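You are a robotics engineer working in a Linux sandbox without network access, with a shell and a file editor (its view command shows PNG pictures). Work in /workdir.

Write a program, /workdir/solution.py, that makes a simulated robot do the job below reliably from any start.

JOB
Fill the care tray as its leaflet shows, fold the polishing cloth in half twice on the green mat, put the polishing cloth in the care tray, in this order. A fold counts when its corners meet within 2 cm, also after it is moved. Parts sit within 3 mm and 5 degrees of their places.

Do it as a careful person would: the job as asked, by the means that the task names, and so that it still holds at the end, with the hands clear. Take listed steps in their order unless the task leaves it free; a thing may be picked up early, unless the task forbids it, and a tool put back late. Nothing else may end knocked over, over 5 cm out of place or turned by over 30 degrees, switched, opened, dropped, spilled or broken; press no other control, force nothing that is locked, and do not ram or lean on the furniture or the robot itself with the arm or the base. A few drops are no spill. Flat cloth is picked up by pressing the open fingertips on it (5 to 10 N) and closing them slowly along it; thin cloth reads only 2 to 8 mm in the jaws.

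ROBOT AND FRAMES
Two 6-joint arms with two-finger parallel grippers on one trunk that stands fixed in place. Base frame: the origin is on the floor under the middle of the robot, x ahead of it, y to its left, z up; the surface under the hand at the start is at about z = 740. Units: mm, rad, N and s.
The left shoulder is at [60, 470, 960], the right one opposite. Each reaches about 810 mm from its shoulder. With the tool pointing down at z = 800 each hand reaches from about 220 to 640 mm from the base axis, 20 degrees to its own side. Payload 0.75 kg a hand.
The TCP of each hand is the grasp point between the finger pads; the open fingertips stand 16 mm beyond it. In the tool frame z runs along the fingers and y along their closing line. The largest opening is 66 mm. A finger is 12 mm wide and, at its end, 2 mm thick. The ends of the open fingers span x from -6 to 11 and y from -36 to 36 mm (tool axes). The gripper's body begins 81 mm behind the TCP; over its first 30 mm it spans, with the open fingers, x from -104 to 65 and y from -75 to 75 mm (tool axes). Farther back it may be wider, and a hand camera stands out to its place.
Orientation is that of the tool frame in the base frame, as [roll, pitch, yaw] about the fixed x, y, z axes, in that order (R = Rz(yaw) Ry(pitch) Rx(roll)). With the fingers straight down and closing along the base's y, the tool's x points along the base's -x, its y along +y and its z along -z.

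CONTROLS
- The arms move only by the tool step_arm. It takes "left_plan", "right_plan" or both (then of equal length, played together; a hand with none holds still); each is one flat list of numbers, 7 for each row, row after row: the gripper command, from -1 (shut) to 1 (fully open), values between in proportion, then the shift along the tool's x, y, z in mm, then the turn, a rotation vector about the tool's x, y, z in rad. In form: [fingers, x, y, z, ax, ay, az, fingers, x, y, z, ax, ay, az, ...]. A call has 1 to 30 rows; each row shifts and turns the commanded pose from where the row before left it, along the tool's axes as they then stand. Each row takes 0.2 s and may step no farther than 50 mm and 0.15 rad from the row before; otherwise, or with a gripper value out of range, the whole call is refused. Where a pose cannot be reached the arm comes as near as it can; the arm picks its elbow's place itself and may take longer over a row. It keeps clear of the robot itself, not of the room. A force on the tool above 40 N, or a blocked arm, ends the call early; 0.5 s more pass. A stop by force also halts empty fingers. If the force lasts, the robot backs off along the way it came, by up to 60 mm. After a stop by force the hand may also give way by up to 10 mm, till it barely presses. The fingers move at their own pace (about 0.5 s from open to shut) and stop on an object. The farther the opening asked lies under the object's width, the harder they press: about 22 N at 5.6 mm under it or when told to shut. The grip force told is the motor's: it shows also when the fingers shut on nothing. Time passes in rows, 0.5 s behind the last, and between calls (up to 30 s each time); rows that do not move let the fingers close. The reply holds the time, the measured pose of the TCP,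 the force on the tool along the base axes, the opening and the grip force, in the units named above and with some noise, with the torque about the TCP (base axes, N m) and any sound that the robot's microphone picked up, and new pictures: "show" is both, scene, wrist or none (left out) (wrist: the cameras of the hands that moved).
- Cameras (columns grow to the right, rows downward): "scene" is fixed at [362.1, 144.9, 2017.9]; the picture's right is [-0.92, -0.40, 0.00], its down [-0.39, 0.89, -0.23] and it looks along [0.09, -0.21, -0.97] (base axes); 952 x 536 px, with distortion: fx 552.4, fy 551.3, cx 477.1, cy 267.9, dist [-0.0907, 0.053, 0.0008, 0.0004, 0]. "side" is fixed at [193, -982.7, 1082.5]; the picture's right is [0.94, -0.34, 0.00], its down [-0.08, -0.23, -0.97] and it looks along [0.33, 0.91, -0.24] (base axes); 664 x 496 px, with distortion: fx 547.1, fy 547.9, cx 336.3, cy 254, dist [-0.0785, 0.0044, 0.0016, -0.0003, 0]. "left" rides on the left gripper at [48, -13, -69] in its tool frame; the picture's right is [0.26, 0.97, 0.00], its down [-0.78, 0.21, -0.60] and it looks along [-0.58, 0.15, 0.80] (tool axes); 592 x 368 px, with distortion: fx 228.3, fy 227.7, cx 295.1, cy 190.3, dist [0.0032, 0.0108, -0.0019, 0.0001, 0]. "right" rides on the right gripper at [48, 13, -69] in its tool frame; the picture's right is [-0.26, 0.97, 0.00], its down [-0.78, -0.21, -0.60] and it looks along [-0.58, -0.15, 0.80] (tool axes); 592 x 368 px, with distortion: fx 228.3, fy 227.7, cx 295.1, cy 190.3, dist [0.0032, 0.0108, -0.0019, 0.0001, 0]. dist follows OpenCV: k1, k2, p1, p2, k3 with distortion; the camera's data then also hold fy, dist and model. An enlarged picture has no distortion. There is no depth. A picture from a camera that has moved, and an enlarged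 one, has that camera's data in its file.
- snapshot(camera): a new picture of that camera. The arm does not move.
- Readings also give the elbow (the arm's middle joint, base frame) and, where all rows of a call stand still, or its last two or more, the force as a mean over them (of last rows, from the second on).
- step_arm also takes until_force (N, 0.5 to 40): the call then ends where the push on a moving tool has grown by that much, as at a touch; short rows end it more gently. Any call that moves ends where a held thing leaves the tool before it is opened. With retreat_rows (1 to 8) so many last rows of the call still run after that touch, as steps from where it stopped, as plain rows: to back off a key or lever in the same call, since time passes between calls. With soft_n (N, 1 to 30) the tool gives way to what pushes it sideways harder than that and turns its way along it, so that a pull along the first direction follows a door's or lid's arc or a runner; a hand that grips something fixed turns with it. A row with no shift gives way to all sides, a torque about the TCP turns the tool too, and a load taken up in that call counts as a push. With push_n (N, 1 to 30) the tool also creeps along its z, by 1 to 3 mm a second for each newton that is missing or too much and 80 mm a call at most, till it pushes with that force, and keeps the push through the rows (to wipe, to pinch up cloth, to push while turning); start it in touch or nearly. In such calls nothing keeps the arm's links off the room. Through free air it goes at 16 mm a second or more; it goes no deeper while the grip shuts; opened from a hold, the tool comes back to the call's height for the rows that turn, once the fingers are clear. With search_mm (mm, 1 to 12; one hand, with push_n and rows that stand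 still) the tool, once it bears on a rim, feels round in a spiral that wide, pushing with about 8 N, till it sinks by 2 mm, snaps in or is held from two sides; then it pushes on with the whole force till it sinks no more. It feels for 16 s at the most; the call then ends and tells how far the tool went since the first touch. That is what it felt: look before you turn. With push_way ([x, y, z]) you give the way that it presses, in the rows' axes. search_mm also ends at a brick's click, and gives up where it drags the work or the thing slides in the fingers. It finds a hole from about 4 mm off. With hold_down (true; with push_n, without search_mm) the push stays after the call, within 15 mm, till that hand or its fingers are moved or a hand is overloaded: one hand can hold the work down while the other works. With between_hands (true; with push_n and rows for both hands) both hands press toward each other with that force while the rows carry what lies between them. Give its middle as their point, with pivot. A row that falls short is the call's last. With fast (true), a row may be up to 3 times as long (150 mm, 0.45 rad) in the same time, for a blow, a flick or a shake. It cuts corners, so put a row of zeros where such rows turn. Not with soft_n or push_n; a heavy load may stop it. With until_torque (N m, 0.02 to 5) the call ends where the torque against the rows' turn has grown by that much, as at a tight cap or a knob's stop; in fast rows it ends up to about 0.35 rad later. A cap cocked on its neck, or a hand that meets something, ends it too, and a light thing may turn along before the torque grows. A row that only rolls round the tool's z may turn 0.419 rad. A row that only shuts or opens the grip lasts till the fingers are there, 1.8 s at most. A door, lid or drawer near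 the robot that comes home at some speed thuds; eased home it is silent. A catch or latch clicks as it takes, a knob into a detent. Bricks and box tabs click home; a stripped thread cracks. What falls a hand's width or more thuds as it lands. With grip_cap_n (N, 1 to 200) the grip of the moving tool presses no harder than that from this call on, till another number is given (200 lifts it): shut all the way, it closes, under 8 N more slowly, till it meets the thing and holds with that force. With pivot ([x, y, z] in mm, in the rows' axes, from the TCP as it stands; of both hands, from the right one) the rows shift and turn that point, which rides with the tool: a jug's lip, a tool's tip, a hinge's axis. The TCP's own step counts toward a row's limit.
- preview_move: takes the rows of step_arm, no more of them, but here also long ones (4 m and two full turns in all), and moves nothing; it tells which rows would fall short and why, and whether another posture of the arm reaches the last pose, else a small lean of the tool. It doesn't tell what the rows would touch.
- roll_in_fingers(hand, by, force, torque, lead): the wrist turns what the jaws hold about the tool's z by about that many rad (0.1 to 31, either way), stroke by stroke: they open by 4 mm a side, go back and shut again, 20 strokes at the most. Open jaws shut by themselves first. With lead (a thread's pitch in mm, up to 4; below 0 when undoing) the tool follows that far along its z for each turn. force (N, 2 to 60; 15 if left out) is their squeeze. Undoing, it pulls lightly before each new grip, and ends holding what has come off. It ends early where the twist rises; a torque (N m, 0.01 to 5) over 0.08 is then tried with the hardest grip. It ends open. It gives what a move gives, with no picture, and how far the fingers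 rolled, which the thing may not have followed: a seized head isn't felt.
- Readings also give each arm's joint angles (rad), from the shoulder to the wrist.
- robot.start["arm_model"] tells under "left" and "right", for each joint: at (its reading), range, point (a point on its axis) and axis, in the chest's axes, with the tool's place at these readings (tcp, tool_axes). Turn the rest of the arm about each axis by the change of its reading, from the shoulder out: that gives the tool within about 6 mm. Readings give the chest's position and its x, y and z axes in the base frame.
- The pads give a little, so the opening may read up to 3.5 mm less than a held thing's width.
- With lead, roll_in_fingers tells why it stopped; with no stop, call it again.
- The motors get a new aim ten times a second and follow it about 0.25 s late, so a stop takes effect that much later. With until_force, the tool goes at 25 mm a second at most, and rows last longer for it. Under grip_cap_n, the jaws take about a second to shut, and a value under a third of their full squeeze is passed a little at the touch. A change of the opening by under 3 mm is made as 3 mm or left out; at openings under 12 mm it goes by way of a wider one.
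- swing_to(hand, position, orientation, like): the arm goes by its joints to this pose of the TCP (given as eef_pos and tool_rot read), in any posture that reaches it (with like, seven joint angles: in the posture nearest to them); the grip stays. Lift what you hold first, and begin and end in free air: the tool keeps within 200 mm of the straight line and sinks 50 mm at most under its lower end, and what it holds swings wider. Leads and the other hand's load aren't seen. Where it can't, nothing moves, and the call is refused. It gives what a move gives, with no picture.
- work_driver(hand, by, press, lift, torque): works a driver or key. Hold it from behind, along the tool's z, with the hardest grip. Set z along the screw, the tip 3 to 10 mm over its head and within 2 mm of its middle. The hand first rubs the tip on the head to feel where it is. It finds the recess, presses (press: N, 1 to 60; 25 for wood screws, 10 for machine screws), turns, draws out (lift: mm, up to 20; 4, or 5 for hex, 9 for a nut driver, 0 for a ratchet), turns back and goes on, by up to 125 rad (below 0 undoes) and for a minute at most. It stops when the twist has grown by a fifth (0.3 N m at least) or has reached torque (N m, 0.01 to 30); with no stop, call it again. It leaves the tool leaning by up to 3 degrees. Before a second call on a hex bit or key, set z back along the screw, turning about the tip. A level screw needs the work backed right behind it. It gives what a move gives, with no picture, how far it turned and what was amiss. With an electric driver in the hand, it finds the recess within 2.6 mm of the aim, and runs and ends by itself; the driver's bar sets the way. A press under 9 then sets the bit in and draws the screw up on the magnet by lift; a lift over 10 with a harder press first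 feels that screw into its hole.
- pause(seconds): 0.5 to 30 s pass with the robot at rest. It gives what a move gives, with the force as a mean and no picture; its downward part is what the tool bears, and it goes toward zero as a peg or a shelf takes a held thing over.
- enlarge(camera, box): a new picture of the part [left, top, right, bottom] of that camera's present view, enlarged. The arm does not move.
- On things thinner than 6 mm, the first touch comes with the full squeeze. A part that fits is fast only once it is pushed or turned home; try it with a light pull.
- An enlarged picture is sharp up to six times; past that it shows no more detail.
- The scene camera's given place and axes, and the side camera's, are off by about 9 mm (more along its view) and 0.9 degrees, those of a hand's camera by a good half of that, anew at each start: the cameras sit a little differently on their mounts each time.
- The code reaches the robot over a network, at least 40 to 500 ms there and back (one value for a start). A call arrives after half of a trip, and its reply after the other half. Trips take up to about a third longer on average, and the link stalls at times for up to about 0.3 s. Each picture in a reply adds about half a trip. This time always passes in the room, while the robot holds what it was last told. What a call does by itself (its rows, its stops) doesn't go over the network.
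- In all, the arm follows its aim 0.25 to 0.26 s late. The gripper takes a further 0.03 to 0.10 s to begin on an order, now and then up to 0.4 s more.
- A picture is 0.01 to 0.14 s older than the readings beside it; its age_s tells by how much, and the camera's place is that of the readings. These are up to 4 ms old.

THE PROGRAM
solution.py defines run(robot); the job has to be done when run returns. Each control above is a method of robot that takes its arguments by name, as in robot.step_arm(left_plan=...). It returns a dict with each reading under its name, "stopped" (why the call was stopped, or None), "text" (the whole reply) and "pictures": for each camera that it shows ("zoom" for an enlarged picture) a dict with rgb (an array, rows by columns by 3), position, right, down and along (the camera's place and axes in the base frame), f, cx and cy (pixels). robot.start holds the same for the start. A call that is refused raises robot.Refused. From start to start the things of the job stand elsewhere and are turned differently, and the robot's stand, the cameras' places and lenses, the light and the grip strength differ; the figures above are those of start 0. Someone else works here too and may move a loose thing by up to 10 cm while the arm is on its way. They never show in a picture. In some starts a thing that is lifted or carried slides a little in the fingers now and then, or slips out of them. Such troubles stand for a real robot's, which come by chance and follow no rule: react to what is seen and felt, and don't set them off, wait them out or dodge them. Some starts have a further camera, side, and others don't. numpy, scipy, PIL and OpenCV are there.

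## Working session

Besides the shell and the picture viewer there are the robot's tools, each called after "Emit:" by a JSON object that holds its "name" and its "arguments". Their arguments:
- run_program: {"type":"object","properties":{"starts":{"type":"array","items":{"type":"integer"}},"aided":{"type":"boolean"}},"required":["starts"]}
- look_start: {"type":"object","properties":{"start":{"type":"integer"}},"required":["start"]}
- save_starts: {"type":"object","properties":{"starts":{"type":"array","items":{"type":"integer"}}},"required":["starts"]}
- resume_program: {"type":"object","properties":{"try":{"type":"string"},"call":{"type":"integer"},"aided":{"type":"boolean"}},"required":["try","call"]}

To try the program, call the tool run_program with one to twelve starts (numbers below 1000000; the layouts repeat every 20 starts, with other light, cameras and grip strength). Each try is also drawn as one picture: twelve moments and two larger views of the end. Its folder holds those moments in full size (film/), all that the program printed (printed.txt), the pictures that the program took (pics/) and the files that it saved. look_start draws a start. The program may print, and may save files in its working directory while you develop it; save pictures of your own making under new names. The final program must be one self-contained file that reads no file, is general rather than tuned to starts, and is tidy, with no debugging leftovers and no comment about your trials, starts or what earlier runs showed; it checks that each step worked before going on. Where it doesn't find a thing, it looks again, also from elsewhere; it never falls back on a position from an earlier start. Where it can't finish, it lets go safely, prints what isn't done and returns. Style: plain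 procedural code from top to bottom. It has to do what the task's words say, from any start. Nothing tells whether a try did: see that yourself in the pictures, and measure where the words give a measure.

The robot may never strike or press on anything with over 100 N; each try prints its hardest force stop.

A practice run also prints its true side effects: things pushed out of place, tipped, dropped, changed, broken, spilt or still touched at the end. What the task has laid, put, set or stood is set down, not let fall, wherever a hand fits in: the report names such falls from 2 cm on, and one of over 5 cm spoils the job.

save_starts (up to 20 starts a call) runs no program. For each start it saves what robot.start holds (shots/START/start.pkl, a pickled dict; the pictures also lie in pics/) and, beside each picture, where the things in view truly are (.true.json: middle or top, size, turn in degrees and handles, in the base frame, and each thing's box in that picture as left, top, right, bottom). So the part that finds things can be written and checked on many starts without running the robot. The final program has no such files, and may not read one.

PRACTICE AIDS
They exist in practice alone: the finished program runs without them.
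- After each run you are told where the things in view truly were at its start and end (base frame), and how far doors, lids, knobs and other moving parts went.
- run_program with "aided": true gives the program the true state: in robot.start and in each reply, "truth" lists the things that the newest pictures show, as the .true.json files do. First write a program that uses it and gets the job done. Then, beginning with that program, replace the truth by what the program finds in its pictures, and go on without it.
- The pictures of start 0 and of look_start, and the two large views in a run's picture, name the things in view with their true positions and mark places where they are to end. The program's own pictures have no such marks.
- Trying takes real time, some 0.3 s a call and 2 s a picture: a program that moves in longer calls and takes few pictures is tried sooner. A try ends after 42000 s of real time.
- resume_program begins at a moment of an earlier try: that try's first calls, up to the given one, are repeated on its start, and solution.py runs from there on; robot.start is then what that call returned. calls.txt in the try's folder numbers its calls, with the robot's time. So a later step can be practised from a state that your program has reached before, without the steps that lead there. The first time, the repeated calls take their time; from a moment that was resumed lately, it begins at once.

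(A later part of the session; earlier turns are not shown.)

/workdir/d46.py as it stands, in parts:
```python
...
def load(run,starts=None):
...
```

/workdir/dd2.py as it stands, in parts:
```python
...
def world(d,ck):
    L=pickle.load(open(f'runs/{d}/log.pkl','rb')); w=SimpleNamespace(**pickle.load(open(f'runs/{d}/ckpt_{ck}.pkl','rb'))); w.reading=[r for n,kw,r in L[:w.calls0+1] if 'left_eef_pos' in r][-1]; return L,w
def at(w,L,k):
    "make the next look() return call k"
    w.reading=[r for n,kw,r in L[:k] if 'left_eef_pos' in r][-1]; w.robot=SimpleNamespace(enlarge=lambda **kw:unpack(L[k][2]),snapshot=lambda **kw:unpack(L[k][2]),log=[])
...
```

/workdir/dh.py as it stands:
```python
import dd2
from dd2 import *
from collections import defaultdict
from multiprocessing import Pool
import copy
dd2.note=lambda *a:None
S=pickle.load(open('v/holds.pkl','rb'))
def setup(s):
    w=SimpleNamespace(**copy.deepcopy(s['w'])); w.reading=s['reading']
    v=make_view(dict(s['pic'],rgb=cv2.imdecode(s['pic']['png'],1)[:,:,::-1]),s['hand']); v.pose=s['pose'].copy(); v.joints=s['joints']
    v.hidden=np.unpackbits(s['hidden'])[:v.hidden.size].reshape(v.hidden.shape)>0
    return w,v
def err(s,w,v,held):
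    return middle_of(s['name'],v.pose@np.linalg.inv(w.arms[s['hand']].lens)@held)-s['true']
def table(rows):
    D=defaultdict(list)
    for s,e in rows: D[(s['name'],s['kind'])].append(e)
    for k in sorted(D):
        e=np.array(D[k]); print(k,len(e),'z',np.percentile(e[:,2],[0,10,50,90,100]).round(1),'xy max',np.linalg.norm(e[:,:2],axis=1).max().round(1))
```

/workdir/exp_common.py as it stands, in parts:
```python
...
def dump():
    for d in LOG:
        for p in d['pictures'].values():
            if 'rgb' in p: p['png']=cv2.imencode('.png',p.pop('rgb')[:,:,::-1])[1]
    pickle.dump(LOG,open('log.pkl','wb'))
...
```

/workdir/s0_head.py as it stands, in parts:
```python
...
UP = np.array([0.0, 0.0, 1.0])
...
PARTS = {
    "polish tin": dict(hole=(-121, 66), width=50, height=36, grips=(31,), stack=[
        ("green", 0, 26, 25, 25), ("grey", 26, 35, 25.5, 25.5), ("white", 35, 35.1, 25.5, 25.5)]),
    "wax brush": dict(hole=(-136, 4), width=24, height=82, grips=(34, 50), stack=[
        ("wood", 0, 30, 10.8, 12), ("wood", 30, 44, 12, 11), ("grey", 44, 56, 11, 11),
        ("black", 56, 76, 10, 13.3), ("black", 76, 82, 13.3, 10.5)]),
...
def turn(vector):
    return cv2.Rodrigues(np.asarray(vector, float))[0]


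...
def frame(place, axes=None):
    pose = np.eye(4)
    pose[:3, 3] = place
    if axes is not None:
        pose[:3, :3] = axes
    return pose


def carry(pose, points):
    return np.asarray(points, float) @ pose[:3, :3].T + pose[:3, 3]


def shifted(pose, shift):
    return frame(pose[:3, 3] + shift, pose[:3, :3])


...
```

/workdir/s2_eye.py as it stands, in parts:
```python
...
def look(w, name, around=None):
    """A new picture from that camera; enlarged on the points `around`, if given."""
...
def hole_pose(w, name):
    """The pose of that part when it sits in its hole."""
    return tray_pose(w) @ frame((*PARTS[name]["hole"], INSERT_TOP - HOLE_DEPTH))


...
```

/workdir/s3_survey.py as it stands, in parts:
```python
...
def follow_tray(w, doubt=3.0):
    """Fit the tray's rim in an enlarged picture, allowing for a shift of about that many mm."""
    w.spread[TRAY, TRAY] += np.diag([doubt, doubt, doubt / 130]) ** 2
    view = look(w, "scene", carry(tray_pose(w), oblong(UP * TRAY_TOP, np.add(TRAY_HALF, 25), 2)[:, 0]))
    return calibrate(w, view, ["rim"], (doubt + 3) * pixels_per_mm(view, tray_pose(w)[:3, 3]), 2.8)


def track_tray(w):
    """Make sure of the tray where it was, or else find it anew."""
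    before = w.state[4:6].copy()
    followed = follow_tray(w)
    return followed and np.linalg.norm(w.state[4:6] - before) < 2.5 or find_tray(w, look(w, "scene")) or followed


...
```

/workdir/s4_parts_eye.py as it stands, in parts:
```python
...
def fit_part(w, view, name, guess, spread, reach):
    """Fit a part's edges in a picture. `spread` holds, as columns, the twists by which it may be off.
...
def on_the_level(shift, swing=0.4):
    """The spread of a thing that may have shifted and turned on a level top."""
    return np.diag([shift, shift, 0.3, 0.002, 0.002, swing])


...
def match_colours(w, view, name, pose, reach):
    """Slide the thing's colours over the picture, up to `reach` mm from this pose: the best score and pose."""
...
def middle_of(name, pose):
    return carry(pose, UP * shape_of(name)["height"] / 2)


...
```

View /workdir/v/a.png

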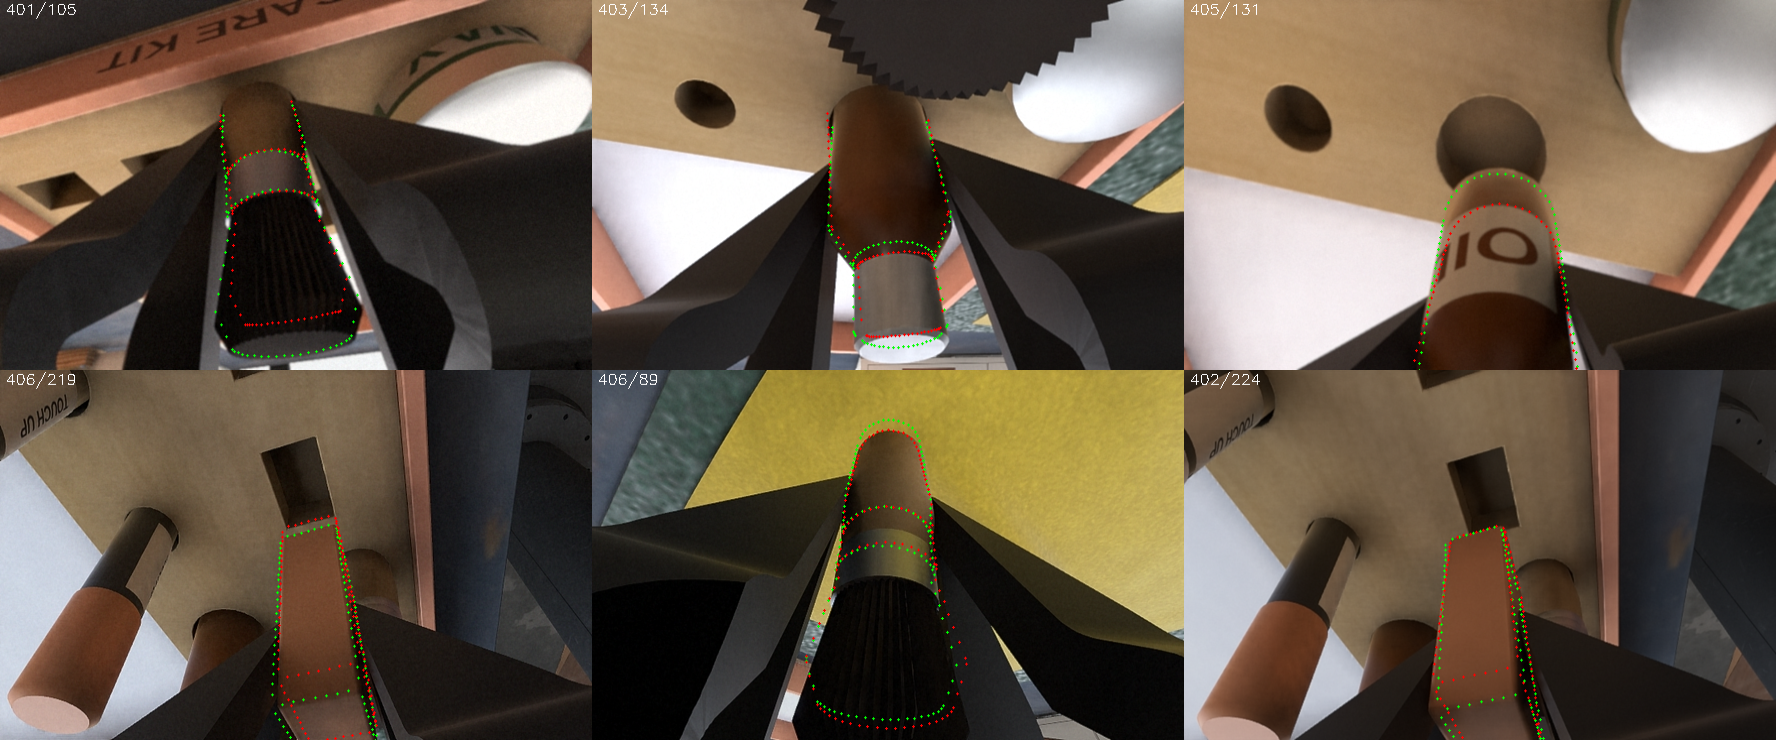

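```bash
cd /workdir && cat > d63.py <<'E'
from dh import *
def cands(w,view,hand,held,swing_sd,slide_sd):
    arm=w.arms[hand]; tip = view.pose @ np.linalg.inv(arm.lens)
    pads, guess = carry(tip, (0, 0, -8)), tip @ held
    spread = np.c_[np.kron(np.eye(2), tip[:3, :3]) * [0.5, 0.5, 0.5, 0.015, swing_sd, 0.02], np.r_[slide_sd * UP, 0, 0, 0]]
    spread[:3] += np.cross(spread[3:].T, guess[:3, 3] - pads).T
    out=[]
    for swing in (0, 0.13, -0.13, 0.26, -0.26):
        for slide in (0, 6, 12, -6):
            g=frame(pads - UP * slide, turn(tip[:3, 1] * swing)) @ frame(-pads) @ guess
            pose,e=fit_part(w,view,arm.holds,g,spread,3)
            sw=np.degrees(np.cross(guess[:3,2],pose[:3,2])@tip[:3,1]); sl=(carry(pose@np.linalg.inv(guess),pads)-pads)[2]
            out.append((np.linalg.inv(tip)@pose,e,match_colours(w,view,arm.holds,pose,0)[0],sw,sl))
    return out
def one(i):
    s=S[i]; w,v=setup(s); held=w.arms[s['hand']].held
    C=cands(w,v,s['hand'],held,0.035,2.0); tip=v.pose@np.linalg.inv(w.arms[s['hand']].lens)
    return i,[(e,c,sw,sl,err(s,w,v,h)[2],np.degrees(np.arccos((tip@h)[2,2]))-s['t'].get('tilt',0)) for h,e,c,sw,sl in C],err(s,w,v,held)[2],err(s,w,v,s['old'])[2]
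ids=[i for i,s in enumerate(S) if 'old' in s and s['true'] is not None]
pickle.dump(Pool(2).map(one,ids),open('v/cands.pkl','wb'))
E
time timeout 570 python3 d63.py
cat > d64.py <<'E'
from dh import *
R=pickle.load(open('v/cands.pkl','rb'))
R=[r for r in R if not (S[r[0]]['d'].endswith('405') and 135<S[r[0]]['k']<180) and not (S[r[0]]['d'].endswith('402') and S[r[0]]['k'] in(230,233))]
print('old',np.percentile([abs(r[3]) for r in R],[50,90,97,100]).round(1),'prior',np.percentile([abs(r[2]) for r in R],[50,90,97,100]).round(1))
def pick(r,a,b,c):
    A=np.array(r[1]); return A[(A[:,0]+c*A[:,1]-a*np.abs(A[:,2])-b*np.abs(A[:,3])).argmax()]
for c in (0,0.5,1):
  for a,b in ((0,0),(.006,.006),(.012,.012),(.02,.01),(.02,.02),(.03,.03)):
    P=np.array([pick(r,a,b,c) for r in R]); print(c,a,b,'z',np.percentile(np.abs(P[:,4]),[50,90,97,100]).round(1),(np.abs(P[:,4])>3.2).sum(),'tilt',np.percentile(np.abs(P[:,5]),[50,90,97,100]).round(1))
for r in R:
    p=pick(r,.02,.012,0.5); s=S[r[0]]
    if abs(p[4])>3.2 or abs(p[5])>3.5 or abs(r[2])>4: print(s['d'][-3:],s['k'],s['name'],s['kind'],'prior',round(r[2],1),'pick',p,'first',np.array(r[1][0]))
E
python3 d64.py
```

```text
old [0.8 2.  3.9 7.6] prior [1.  2.6 4.3 6.9]
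0 0 0 z [ 0.8  3.   6.9 15.9] 23 tilt [ 0.6  2.9  4.8 12. ]
0 0.006 0.006 z [0.8 2.2 4.7 9.2] 15 tilt [ 0.6  2.2  4.  12. ]
0 0.012 0.012 z [0.8 2.3 4.4 9.2] 16 tilt [0.6 2.1 3.7 9.8]
0 0.02 0.01 z [0.8 2.1 4.  8.2] 13 tilt [0.5 1.9 3.1 9.8]
0 0.02 0.02 z [0.8 2.2 3.9 5.9] 14 tilt [0.5 1.9 2.8 9.8]
0 0.03 0.03 z [0.7 2.  3.6 4.9] 12 tilt [0.5 1.9 2.8 9.8]
0.5 0 0 z [ 0.8  3.4  6.9 15.9] 26 tilt [ 0.6  3.3  5.  12. ]
0.5 0.006 0.006 z [0.8 2.4 5.  9.2] 17 tilt [ 0.6  2.2  4.1 12. ]
0.5 0.012 0.012 z [0.8 2.2 4.  8.2] 15 tilt [0.6 2.  3.3 9.8]
0.5 0.02 0.01 z [0.8 2.2 4.  8.2] 14 tilt [0.5 1.9 3.1 9.8]
0.5 0.02 0.02 z [0.8 2.2 3.9 5.9] 14 tilt [0.5 1.9 3.  9.8]
0.5 0.03 0.03 z [0.7 2.  3.6 4.9] 12 tilt [0.5 1.9 2.8 9.8]
1 0 0 z [ 0.8  3.4  7.  15.9] 26 tilt [ 0.6  3.3  5.  12. ]
1 0.006 0.006 z [0.8 2.4 5.5 8.2] 18 tilt [ 0.6  2.2  4.1 12. ]
1 0.012 0.012 z [0.8 2.3 4.4 8.2] 16 tilt [0.6 2.  3.3 9.8]
1 0.02 0.01 z [0.8 2.3 4.4 8.2] 15 tilt [0.5 1.9 3.1 9.8]
1 0.02 0.02 z [0.8 2.3 3.9 5.9] 15 tilt [0.6 1.9 3.  9.8]
1 0.03 0.03 z [0.7 2.  3.6 4.9] 12 tilt [0.5 1.9 2.8 9.8]
400 169 beech pen hold prior -1.5 pick [ 0.91 -0.13 -2.45  1.48 -0.03  3.74] first [ 0.91 -0.13 -2.45  1.48 -0.03  3.74]
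401 149 beech pen hold prior -0.3 pick [ 0.85  0.04 -1.55 -3.55 -3.78  1.64] first [ 0.84 -0.06 -0.45  0.42  0.13  0.53]
401 235 beech stick hole prior -1.6 pick [ 0.77  0.15 -0.29 -1.64 -3.22  0.22] first [ 0.77  0.15 -0.29 -1.64 -3.22  0.22]
402 89 wax brush hold prior 4.3 pick [ 0.75  0.01 -1.06 -1.03  3.25 -1.1 ] first [ 0.75  0.01 -1.06 -1.03  3.25 -1.1 ]
403 134 oil bottle hold prior -4.7 pick [ 0.57  0.02  5.83  0.57 -4.41  3.1 ] first [ 0.37  0.02  0.56  1.11 -3.67 -1.4 ]
404 251 white stick hole prior -1.1 pick [ 0.75  0.05 -0.12 -2.82 -3.94 -0.53] first [ 0.71  0.05  0.52 -0.48 -1.61 -0.43]
405 76 polish tin hold prior -5.2 pick [ 0.62  0.02  0.12  0.36 -4.87 -9.76] first [ 0.62  0.02  0.12  0.36 -4.87 -9.76]
405 131 oil bottle hole prior 1.4 pick [ 0.56  0.07 -0.97 -5.38 -3.99  0.35] first [ 0.47  0.07  1.24 -1.94 -0.62 -0.06]
405 352 beech stick hole prior 6.2 pick [ 0.78  0.24  0.03 -7.92 -1.73 -1.49] first [ 0.51  0.18 -0.02 -0.3   5.88 -1.44]
405 355 beech stick hold prior -1.8 pick [ 0.86  0.12 -5.69  0.01 -1.43  4.7 ] first [ 0.57  0.11  0.29 -0.   -1.77 -1.46]
405 387 white stick hole prior -3.9 pick [ 0.84  0.12  0.29 -3.06 -6.96 -2.13] first [ 0.82  0.12  1.61 -0.35 -4.29 -1.29]
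405 393 white stick hole prior -3.3 pick [ 0.87  0.13 -0.52 -2.54 -5.86 -2.32] first [ 0.82  0.12  0.89  0.07 -3.3  -1.97]
406 89 wax brush hold prior -6.9 pick [ 0.95 -0.   -0.43  7.86  1.02 -0.64] first [ 0.43  0.    0.57  0.12 -6.75  0.28]
406 219 beech stick hole prior 1.6 pick [ 0.75  0.12 -0.05 -6.54 -4.98  0.05] first [ 0.67  0.11  0.81  0.41  1.94 -0.58]
406 236 white stick hold prior 5.3 pick [ 0.9   0.01 -0.04 -4.83  0.51  0.31] first [ 0.84  0.01  0.39 -3.67  1.66  0.56]
407 99 wax brush hold prior -1.4 pick [ 0.79 -0.01 -4.34  3.49  2.24  4.13] first [ 0.71 -0.01  1.9   1.59  0.13  2.14]
408 221 beech stick hold prior -4.4 pick [ 0.43  0.19 -0.26  5.51  1.11  0.32] first [ 0.37  0.15 -0.25  0.03 -4.37  0.24]
408 247 white stick hole prior 0.1 pick [ 0.81  0.16  0.24 -3.74 -3.63  0.13] first [ 0.68  0.15  1.49 -0.85 -0.77  1.46]
409 259 white stick hole prior 0.0 pick [ 0.78  0.08  0.95 -3.32 -3.34 -0.62] first [ 0.72  0.08  1.34 -1.61 -1.65 -0.25]
410 60 polish tin hold prior 5.5 pick [ 0.74  0.02  0.33 -4.79  0.76  0.36] first [ 0.74  0.02 -2.33 -1.98  3.58  2.35]
410 189 white pen hold prior -0.1 pick [0.8  0.   0.98 4.79 4.72 0.62] first [ 0.67 -0.01 -1.36  0.45  0.4   0.01]
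410 201 white pen hole prior 3.2 pick [1.   0.   5.06 5.24 8.16 4.57] first [ 0.83  0.    1.02 -0.71  2.45  0.55]
real	1m41.313s
user	3m12.030s
sys	0m1.364s
```

```bash
cd /workdir && cat >> d64.py <<'E'
print('----')
def pick2(r,f,a):
    A=np.array(r[1]); m=A[:,0]-f-a*(np.abs(A[:,2])+np.abs(A[:,3])); m[0]+=f; return A[m.argmax()]
for f,a in ((.1,.01),(.13,.01),(.16,.005),(.2,.003),(.1,.02)):
    P=np.array([pick2(r,f,a) for r in R]); print(f,a,'z',np.percentile(np.abs(P[:,4]),[50,90,97,100]).round(1),(np.abs(P[:,4])>3.2).sum(),'tilt',np.percentile(np.abs(P[:,5]),[50,90,97,100]).round(1))
E
python3 d64.py | sed -n '/----/,$p'
cat > d65.py <<'E'
from dh import *
def one(i):
    s=S[i]; w,v=setup(s); name=s['name']; place=hole_pose(w,name); out=[]
    for h in (0,5,10,16):
        p,e=fit_part(w,v,name,shifted(place,UP*h),np.diag([0.7,0.7,1.0,0.02,0.02,0.03]),3); out.append(e)
    return name,s['d'][-3:],np.array(out),(s['true']-middle_of(name,place)) if s['true'] is not None else np.zeros(3)
R=Pool(2).map(one,[i for i,s in enumerate(S) if s['kind']=='is_seated'])
for n in PARTS: print(n,np.sort([r[2][0] for r in R if r[0]==n]), 'best other - first',max(r[2][1:].max()-r[2][0] for r in R if r[0]==n).round(2))
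for r in R:
    if r[2][0]<0.6 or r[2][1:].max()>r[2][0] or np.abs(r[3]).max()>4: print(r)
E
python3 d65.py; grep -h "   down" runs/096*/notes.txt | awk '{gsub(/[\[\]]/," "); print $5}' | sort -n | awk '{a[NR]=$1} END{for(i=0;i<=10;i++) printf "%s ", a[int(1+i*(NR-1)/10)]; print NR}'; grep -h "   went" runs/096*/notes.txt | awk '{gsub(/[\[\]]/," "); print $4}' | sort -n | tr '\n' ' '
```

```text
----
0.1 0.01 z [0.7 2.  3.3 4.9] 10 tilt [0.5 1.7 2.8 9.8]
0.13 0.01 z [0.7 2.  3.3 4.9] 9 tilt [0.5 1.5 2.7 9.8]
0.16 0.005 z [0.7 2.  3.3 4.9] 9 tilt [0.5 1.5 2.7 9.8]
0.2 0.003 z [0.7 2.  3.3 4.9] 9 tilt [0.5 1.5 2.6 9.8]
0.1 0.02 z [0.7 2.  3.3 4.9] 9 tilt [0.5 1.5 2.7 9.8]
polish tin [0.86 0.87 0.9  0.91 0.91 0.92 0.94 0.95 0.96 0.96 0.97 0.99] best other - first -0.31
wax brush [0.73 0.75 0.76 0.78 0.79 0.79 0.79 0.81 0.81 0.83 0.83 0.86] best other - first 0.04
oil bottle [0.63 0.66 0.68 0.68 0.68 0.69 0.69 0.7  0.7  0.72 0.72] best other - first 0.03
beech pen [0.84 0.86 0.87 0.88 0.9  0.9  0.91 0.91 0.91 0.93] best other - first 0.01
white pen [0.46 0.57 0.6  0.63 0.65 0.65 0.66 0.67 0.69 0.72] best other - first 0.02
beech stick [0.51 0.56 0.62 0.72 0.75 0.8  0.81 0.83 0.84 0.9 ] best other - first 0.07
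white stick [0.64 0.68 0.76 0.78 0.79 0.87 0.88 0.88 0.9  0.91] best other - first -0.01
('wax brush', '400', array([0.81, 0.85, 0.33, 0.41]), array([1.25, 0.62, 0.  ]))
('oil bottle', '400', array([0.68, 0.7 , 0.39, 0.47]), array([ 1.57,  0.75, -0.2 ]))
('white pen', '401', array([0.46, 0.3 , 0.25, 0.27]), array([0.22, 0.93, 0.  ]))
('white pen', '402', array([0.57, 0.52, 0.35, 0.37]), array([ 0.96, -0.98,  0.  ]))
('beech stick', '402', array([0.51, 0.52, 0.53, 0.5 ]), array([ 1.47, 14.17,  0.  ]))
('oil bottle', '403', array([0.72, 0.74, 0.42, 0.4 ]), array([-0.14,  1.81, -0.2 ]))
('white pen', '403', array([0.6 , 0.6 , 0.33, 0.37]), array([1.04, 0.43, 0.  ]))
('wax brush', '404', array([0.79, 0.79, 0.35, 0.38]), array([0.59, 1.7 , 0.  ]))
('oil bottle', '404', array([0.7 , 0.72, 0.36, 0.36]), array([-0.33, -0.24, -0.2 ]))
('oil bottle', '406', array([0.66, 0.68, 0.3 , 0.39]), array([-1.12,  1.85, -0.2 ]))
('oil bottle', '407', array([0.72, 0.76, 0.41, 0.38]), array([-1.26, -0.47, -0.2 ]))
('white pen', '408', array([0.65, 0.66, 0.39, 0.41]), array([0.33, 0.04, 0.  ]))
('beech stick', '408', array([0.56, 0.63, 0.56, 0.5 ]), array([0.97, 1.12, 0.  ]))
('wax brush', '409', array([0.79, 0.79, 0.37, 0.4 ]), array([2.36, 1.54, 0.  ]))
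('oil bottle', '409', array([0.7 , 0.71, 0.34, 0.37]), array([ 0.91,  0.77, -0.2 ]))
('white pen', '409', array([0.65, 0.67, 0.48, 0.5 ]), array([0.41, 1.31, 0.  ]))
('oil bottle', '410', array([0.68, 0.68, 0.39, 0.32]), array([ 1.36,  0.99, -0.2 ]))
('beech pen', '410', array([0.88, 0.89, 0.56, 0.51]), array([3.25, 0.9 , 0.  ]))
('oil bottle', '411', array([0.69, 0.7 , 0.32, 0.39]), array([-0.64,  0.48, -0.2 ]))
-2.43 -1.38 -1.01 -0.49 -0.28 -0.02 0.28 0.5 0.74 1.55 7.95 101
-4.07 -3.87 -3.76 -3.68 -3.15 -3. -2.68 -2.26 -2.17 -2.16 -2.13 -2.11 -1.97 -1.9 -1.89 -1.87 -1.82 -1.77 -1.76 -1.75 -1.67 -1.66 -1.66 -1.65 -1.61 -1.6 -1.58 -1.49 -1.49 -1.38 -1.37 -1.32 -1.29 -1.29 -1.22 -1.2 -1.14 -1.1 -1.1 -1.09 -1.06 -1.06 -1.02 -1. -0.96 -0.9 -0.9 -0.82 -0.77 -0.74 -0.73 -0.72 -0.69 -0.63 -0.59 -0.55 -0.51 -0.46 -0.45 -0.45 -0.38 -0.34 -0.32 -0.26 -0.19 -0.05 -0.02 -0.01 0.34 1.08 1.43 7.36 8.8 9.11 9.51 11.06 11.71 11.96 11.96 12.42 13.36 14.15 14.77 14.85 15.29 15.42 15.78 19.86 20.38 20.58 20.84 20.93 21.47 21.64 21.84 
```

```bash
cd /workdir && cat s3_survey.py; cat > d66.py <<'E'
from dh import *
import os
def one(a):
    d,i=a; L,w=world(d,f'step{i}')
    ks=[k for k in range(w.calls0+1,len(L)) if L[k][0]=='enlarge' and L[k][1]['camera']=='scene']
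    if i==8: return []
    at(w,L,ks[0]); track_tray(w); at(w,L,ks[0]); v=look(w,'scene',np.zeros((2,3))+[400,-300,750]); out=[]
    names=list(PARTS)
    for n in names[:i]:
        pose,e=fit_part(w,v,n,hole_pose(w,n),on_the_level(1,0.02),2); c=match_colours(w,v,n,pose,0)[0]
        out.append((d[-3:],n,n in w.seated,round(e,2),round(float(c),2),np.linalg.norm((pose-hole_pose(w,n))[:2,3]).round(1)))
    return out
A=[(os.path.basename(os.path.dirname(f)),int(f[-5])) for f in sorted(glob.glob('runs/096*/ckpt_step[2-7].pkl')+glob.glob('runs/082*/ckpt_step[57].pkl'))]
A=[a for a in A if not (a[0][-3:] in('407','411') and a[1]>4)]
R=sum(Pool(2).map(one,A),[])
for n in PARTS:
    for seated in (True,False):
        X=np.array([r[3:] for r in R if r[1]==n and r[2]==seated])
        if len(X): print(n,seated,len(X),'edges',np.percentile(X[:,0],[0,10,50,100]),'colour',np.percentile(X[:,1],[0,10,50,100]),'score',np.percentile(np.sqrt(X[:,0]*np.maximum(0,X[:,1])),[0,10,50,100]),'off',X[:,2].max())
print([r for r in R if r[0]=='402' and r[1] in('beech stick','wax brush')])
E
timeout 550 python3 d66.py
```

```text
# ---------------------------------------------------------------- finding the bench

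def begin(robot):
    """Everything that the program knows: the arms, the cameras, and the unknowns with their spread."""
    start = robot.start
    w = SimpleNamespace(robot=robot, reading=start, arms={hand: make_arm(start, hand) for hand in HANDS},
                        lenses={name: make_view(start["pictures"][name], name) for name in ("scene",) + HANDS},
                        state=np.zeros(UNKNOWNS), seated=[], parts={}, casts={}, misses=[])
    arm_spread = np.r_[np.radians([1.2, 1.0, 1.0, 2.0, 2.0, 2.0, 0.4, 0.4, 0.4]), [1.5] * 6, np.radians([0.5] * 3), SLACK_SPREAD]
    w.spread = np.diag(np.r_[40, 40, 2, 0.1, 40, 40, 0.1, [8] * 3, np.radians([0.8] * 3), arm_spread, arm_spread] ** 2)
    w.state[2] = BENCH_Z
    for hand in HANDS:
        w.arms[hand].lens = np.linalg.inv(read_pose(w, hand)) @ w.lenses[hand].told
    return w


def ground_grid(middle, half, step, height):
    """Points of a level grid: rows run along x, columns along y."""
    xs, ys = (np.arange(-half[k], half[k] + step / 2, step) + middle[k] for k in (0, 1))
    return np.stack(np.broadcast_arrays(xs[:, None], ys[None], float(height)), -1)


def colours_at(view, points):
    """Log colours at these points; NaN where they are hidden or out of the picture."""
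    return sample(np.where(view.hidden[..., None], np.float32(np.nan), view.log), project(view, points))


def against_mat(w, view, points):
    """The log red, green and blue at these points, balanced so that the mat would be grey."""
    return np.moveaxis(colours_at(view, points) - w.casts[view.name][[1, 0, 2]] * [1, 0, 1], -1, 0)


def is_cloth(w, view, points):
    red, green, blue = against_mat(w, view, points)
    return (green - blue > 0.38) & (np.abs(red - green - 0.31) < 0.2)


def largest_patch(mask):
    labels, count = ndimage.label(mask)
    return labels == 1 + np.bincount(labels.ravel())[1:].argmax() if count else mask


def find_mat(w, view):
    grid = ground_grid((500, 0), (400, 700), 4, bench_z(w))
    colours = colours_at(view, grid)
    red, green, blue = np.moveaxis(ndimage.uniform_filter(np.nan_to_num(colours), (3, 3, 1)), -1, 0)
    patch = 2 * green - red - blue > 0.17
    patch = largest_patch(ndimage.binary_opening(ndimage.binary_closing(patch, iterations=2), iterations=5))
    if patch.sum() * 16 < 2.8 * np.prod(MAT_HALF):
        return False
    middle, _, angle = cv2.minAreaRect(grid[patch][:, :2].astype(np.float32))
    w.state[[0, 1, 3]] = *middle, wrap(np.radians(angle), np.pi / 2)
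    found = calibrate(w, view, ["mat"], 8)
    learn_cast(w, view)
    return found


def find_tray(w, view):
    """Match the tray's red rim, tan insert and white bay."""
    step, best = 4, (0, None, None)
    grid = ground_grid((480, -250), (450, 650), step, bench_z(w) + INSERT_TOP)
    red, green, blue = np.nan_to_num(against_mat(w, view, grid))
    seen = np.stack([red - green > 0.4, (red - blue > 0.32) & (red - green < 0.43) & (green - blue < 0.4),
                     (np.abs(red - blue - 0.1) < 0.16) & (green > np.median(green[green > 0]) + 0.5)], -1).astype(np.float32)
    local = ground_grid((0, 0), (200, 200), step, 0)
    for yaw in np.radians(np.arange(-180, 180, 5)):
        x, y, _ = np.moveaxis(local @ turn(UP * yaw), -1, 0)
        inset = np.minimum(TRAY_HALF[0] - np.abs(x), TRAY_HALF[1] - np.abs(y))
        zones = np.stack([(inset > -3) & (inset < 9), (inset > 9) & (x < -50), (inset > 14) & (x > -40)], -1)
        match = cv2.matchTemplate(seen, (zones / zones.sum((0, 1))).astype(np.float32), cv2.TM_CCORR)
        if match.max() > best[0]:
            best = match.max(), np.add(np.unravel_index(match.argmax(), match.shape), len(local) // 2), yaw
    if best[0] < 1.7:
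        return False
    before = w.state.copy(), w.spread.copy()
    w.state[4:7] = *grid[tuple(best[1])][:2], best[2]
    w.spread[TRAY], w.spread[:, TRAY] = 0, 0
    if follow_tray(w, 8.0):
        return True
    w.state, w.spread = before
    return False


def follow_tray(w, doubt=3.0):
    """Fit the tray's rim in an enlarged picture, allowing for a shift of about that many mm."""
    w.spread[TRAY, TRAY] += np.diag([doubt, doubt, doubt / 130]) ** 2
    view = look(w, "scene", carry(tray_pose(w), oblong(UP * TRAY_TOP, np.add(TRAY_HALF, 25), 2)[:, 0]))
    return calibrate(w, view, ["rim"], (doubt + 3) * pixels_per_mm(view, tray_pose(w)[:3, 3]), 2.8)


def track_tray(w):
    """Make sure of the tray where it was, or else find it anew."""
    before = w.state[4:6].copy()
    followed = follow_tray(w)
    return followed and np.linalg.norm(w.state[4:6] - before) < 2.5 or find_tray(w, look(w, "scene")) or followed


def go_high(w, hand, goal, height=170.0, stride=40.0):
    """Go to a pose by way of free air above the things on the bench."""
    here, level = true_pose(w, hand), bench_z(w) + height
    path = [shifted(pose, UP * (level - pose[2, 3])) for pose in (here, goal) if pose[2, 3] < level - 5]
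    return glide(w, {hand: path + [goal]}, stride)


def calibrate_arm(w, hand):
    """Look at the fingertips over the cloth, then at the mat and tray from several postures."""
    side, arm = SIDE[hand], w.arms[hand]

    def over_mat(x, y, height, yaw, lean, side_lean=0):
        axes = hand_axes(*np.radians([-side * yaw, lean, side * side_lean]))
        return frame(carry(mat_pose(w), (x, side * y, height)), axes)

    for x, y, lean in [(-80, 40, 12), (-60, 60, 22), (-110, 20, 25), (-90, 80, 30), (-100, 0, 35)]:
        if within_reach(w, hand, over_mat(x, y, 90, 35, lean)):
            go_high(w, hand, over_mat(x, y, 90, 35, lean))
            if find_lens(w, hand):
                break
    else:
        raise Stuck(f"the {hand} fingertips could not be made out")
    postures = [(-170, 90, 150, 0, 0), (-140, 40, 110, 50, 15), (-170, 110, 210, -20, 10, 10), (-110, 200, 150, 80, 0),
                (-190, 260, 170, 25, -5, -10), (-60, 300, 160, 120, -5), (-40, 200, 170, 35, 22), (-200, 330, 150, 55, 8),
                (-150, 230, 150, -15, 0), (-10, 330, 190, 75, 5, -15)]
    fitted = 0
    for posture in postures:
        if within_reach(w, hand, over_mat(*posture)):
            go_high(w, hand, over_mat(*posture), 140)
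            kinds = ["mat", "holes"] if hand == "right" and fitted >= 2 else ["mat"]
            view = look(w, hand)
            fitted += calibrate(w, view, kinds, [36, 14, 8, 5][min(fitted, 3)])
            if fitted == 2:
                learn_cast(w, view)
    if fitted < 4:
        raise Stuck(f"the {hand} camera could not make out the mat")


def survey(w):
    glide(w, {hand: [park_pose(w, hand)] for hand in HANDS}, 45, {hand: OPEN for hand in HANDS})
    for finder, thing in ((find_mat, "green mat"), (find_tray, "care tray")):
        for attempt in range(4):
            if finder(w, look(w, "scene")):
                break
            aside = np.array([-40.0, 40.0, 20.0]) * (attempt + 1)
            glide(w, {hand: [shifted(park_pose(w, hand), aside * [1, SIDE[hand], 1])] for hand in HANDS})
        else:
            raise Stuck(f"the {thing} was not found")
    for hand in HANDS:
        calibrate_arm(w, hand)
        go_high(w, hand, park_pose(w, hand))

multiprocessing.pool.RemoteTraceback: 
"""
Traceback (most recent call last):
  File "/workdir/d66.py", line 7, in one
    at(w,L,ks[0]); track_tray(w); at(w,L,ks[0]); v=look(w,'scene',np.zeros((2,3))+[400,-300,750]); out=[]
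           ~~^^^
IndexError: list index out of range
"""

The above exception was the direct cause of the following exception:

Traceback (most recent call last):
  File "/workdir/d66.py", line 15, in <module>
    R=sum(Pool(2).map(one,A),[])
          ~~~~~~~~~~~^^^^^^^
IndexError: list index out of range
```

```bash
cd /workdir && python3 - <<'E'
s=open('d66.py').read()
s=s.replace("    if i==8: return []\n","    if not ks: return []\n").replace("at(w,L,ks[0]); track_tray(w);","at(w,L,ks[0]); follow_tray(w);")
open('d66.py','w').write(s)
E
timeout 550 python3 d66.py 2>&1 | tail -20
```

```text
polish tin True 84 edges [0.7  0.78 0.83 1.  ] colour [0.56 0.59 0.67 0.79] score [0.67 0.71 0.74 0.88] off 2.1
wax brush True 72 edges [0.1  0.51 0.71 0.83] colour [0.02 0.37 0.45 0.56] score [0.04 0.45 0.56 0.66] off 1.9
wax brush False 12 edges [0.07 0.09 0.17 0.22] colour [-0.16 -0.14 -0.11 -0.05] score [0. 0. 0. 0.] off 1.7
oil bottle True 60 edges [0.49 0.77 0.83 0.93] colour [0.46 0.5  0.61 0.71] score [0.47 0.68 0.7  0.8 ] off 2.9
oil bottle False 12 edges [0.08 0.11 0.23 0.29] colour [0.1  0.11 0.16 0.23] score [0.12 0.13 0.17 0.23] off 1.2
beech pen True 48 edges [0.56 0.63 0.73 0.92] colour [0.25 0.3  0.49 0.62] score [0.44 0.48 0.58 0.68] off 2.1
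beech pen False 12 edges [0.1  0.15 0.18 0.29] colour [-0.06 -0.04  0.11  0.17] score [0.   0.   0.13 0.18] off 0.7
white pen True 29 edges [0.55 0.77 0.85 0.96] colour [0.49 0.52 0.75 0.9 ] score [0.54 0.65 0.81 0.9 ] off 2.0
white pen False 19 edges [0.06 0.1  0.18 0.24] colour [-0.14 -0.13 -0.04  0.03] score [0.   0.   0.   0.06] off 1.1
beech stick True 19 edges [0.49 0.74 0.87 1.  ] colour [0.03 0.12 0.22 0.31] score [0.16 0.28 0.43 0.54] off 1.4
beech stick False 10 edges [0.06 0.08 0.14 0.56] colour [-0.38 -0.31 -0.21 -0.07] score [0. 0. 0. 0.] off 1.6
white stick False 19 edges [0.07 0.09 0.18 0.53] colour [-0.09 -0.07  0.    0.  ] score [0. 0. 0. 0.] off 1.5
[('402', 'wax brush', False, np.float64(0.07), -0.05, np.float64(0.3)), ('402', 'wax brush', True, np.float64(0.83), 0.46, np.float64(1.0)), ('402', 'wax brush', True, np.float64(0.83), 0.47, np.float64(0.9)), ('402', 'wax brush', True, np.float64(0.8), 0.46, np.float64(0.9)), ('402', 'wax brush', True, np.float64(0.83), 0.46, np.float64(0.9)), ('402', 'beech stick', False, np.float64(0.47), -0.07, np.float64(1.6)), ('402', 'wax brush', True, np.float64(0.1), 0.02, np.float64(0.5)), ('402', 'beech stick', True, np.float64(0.49), 0.15, np.float64(1.4))]
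```

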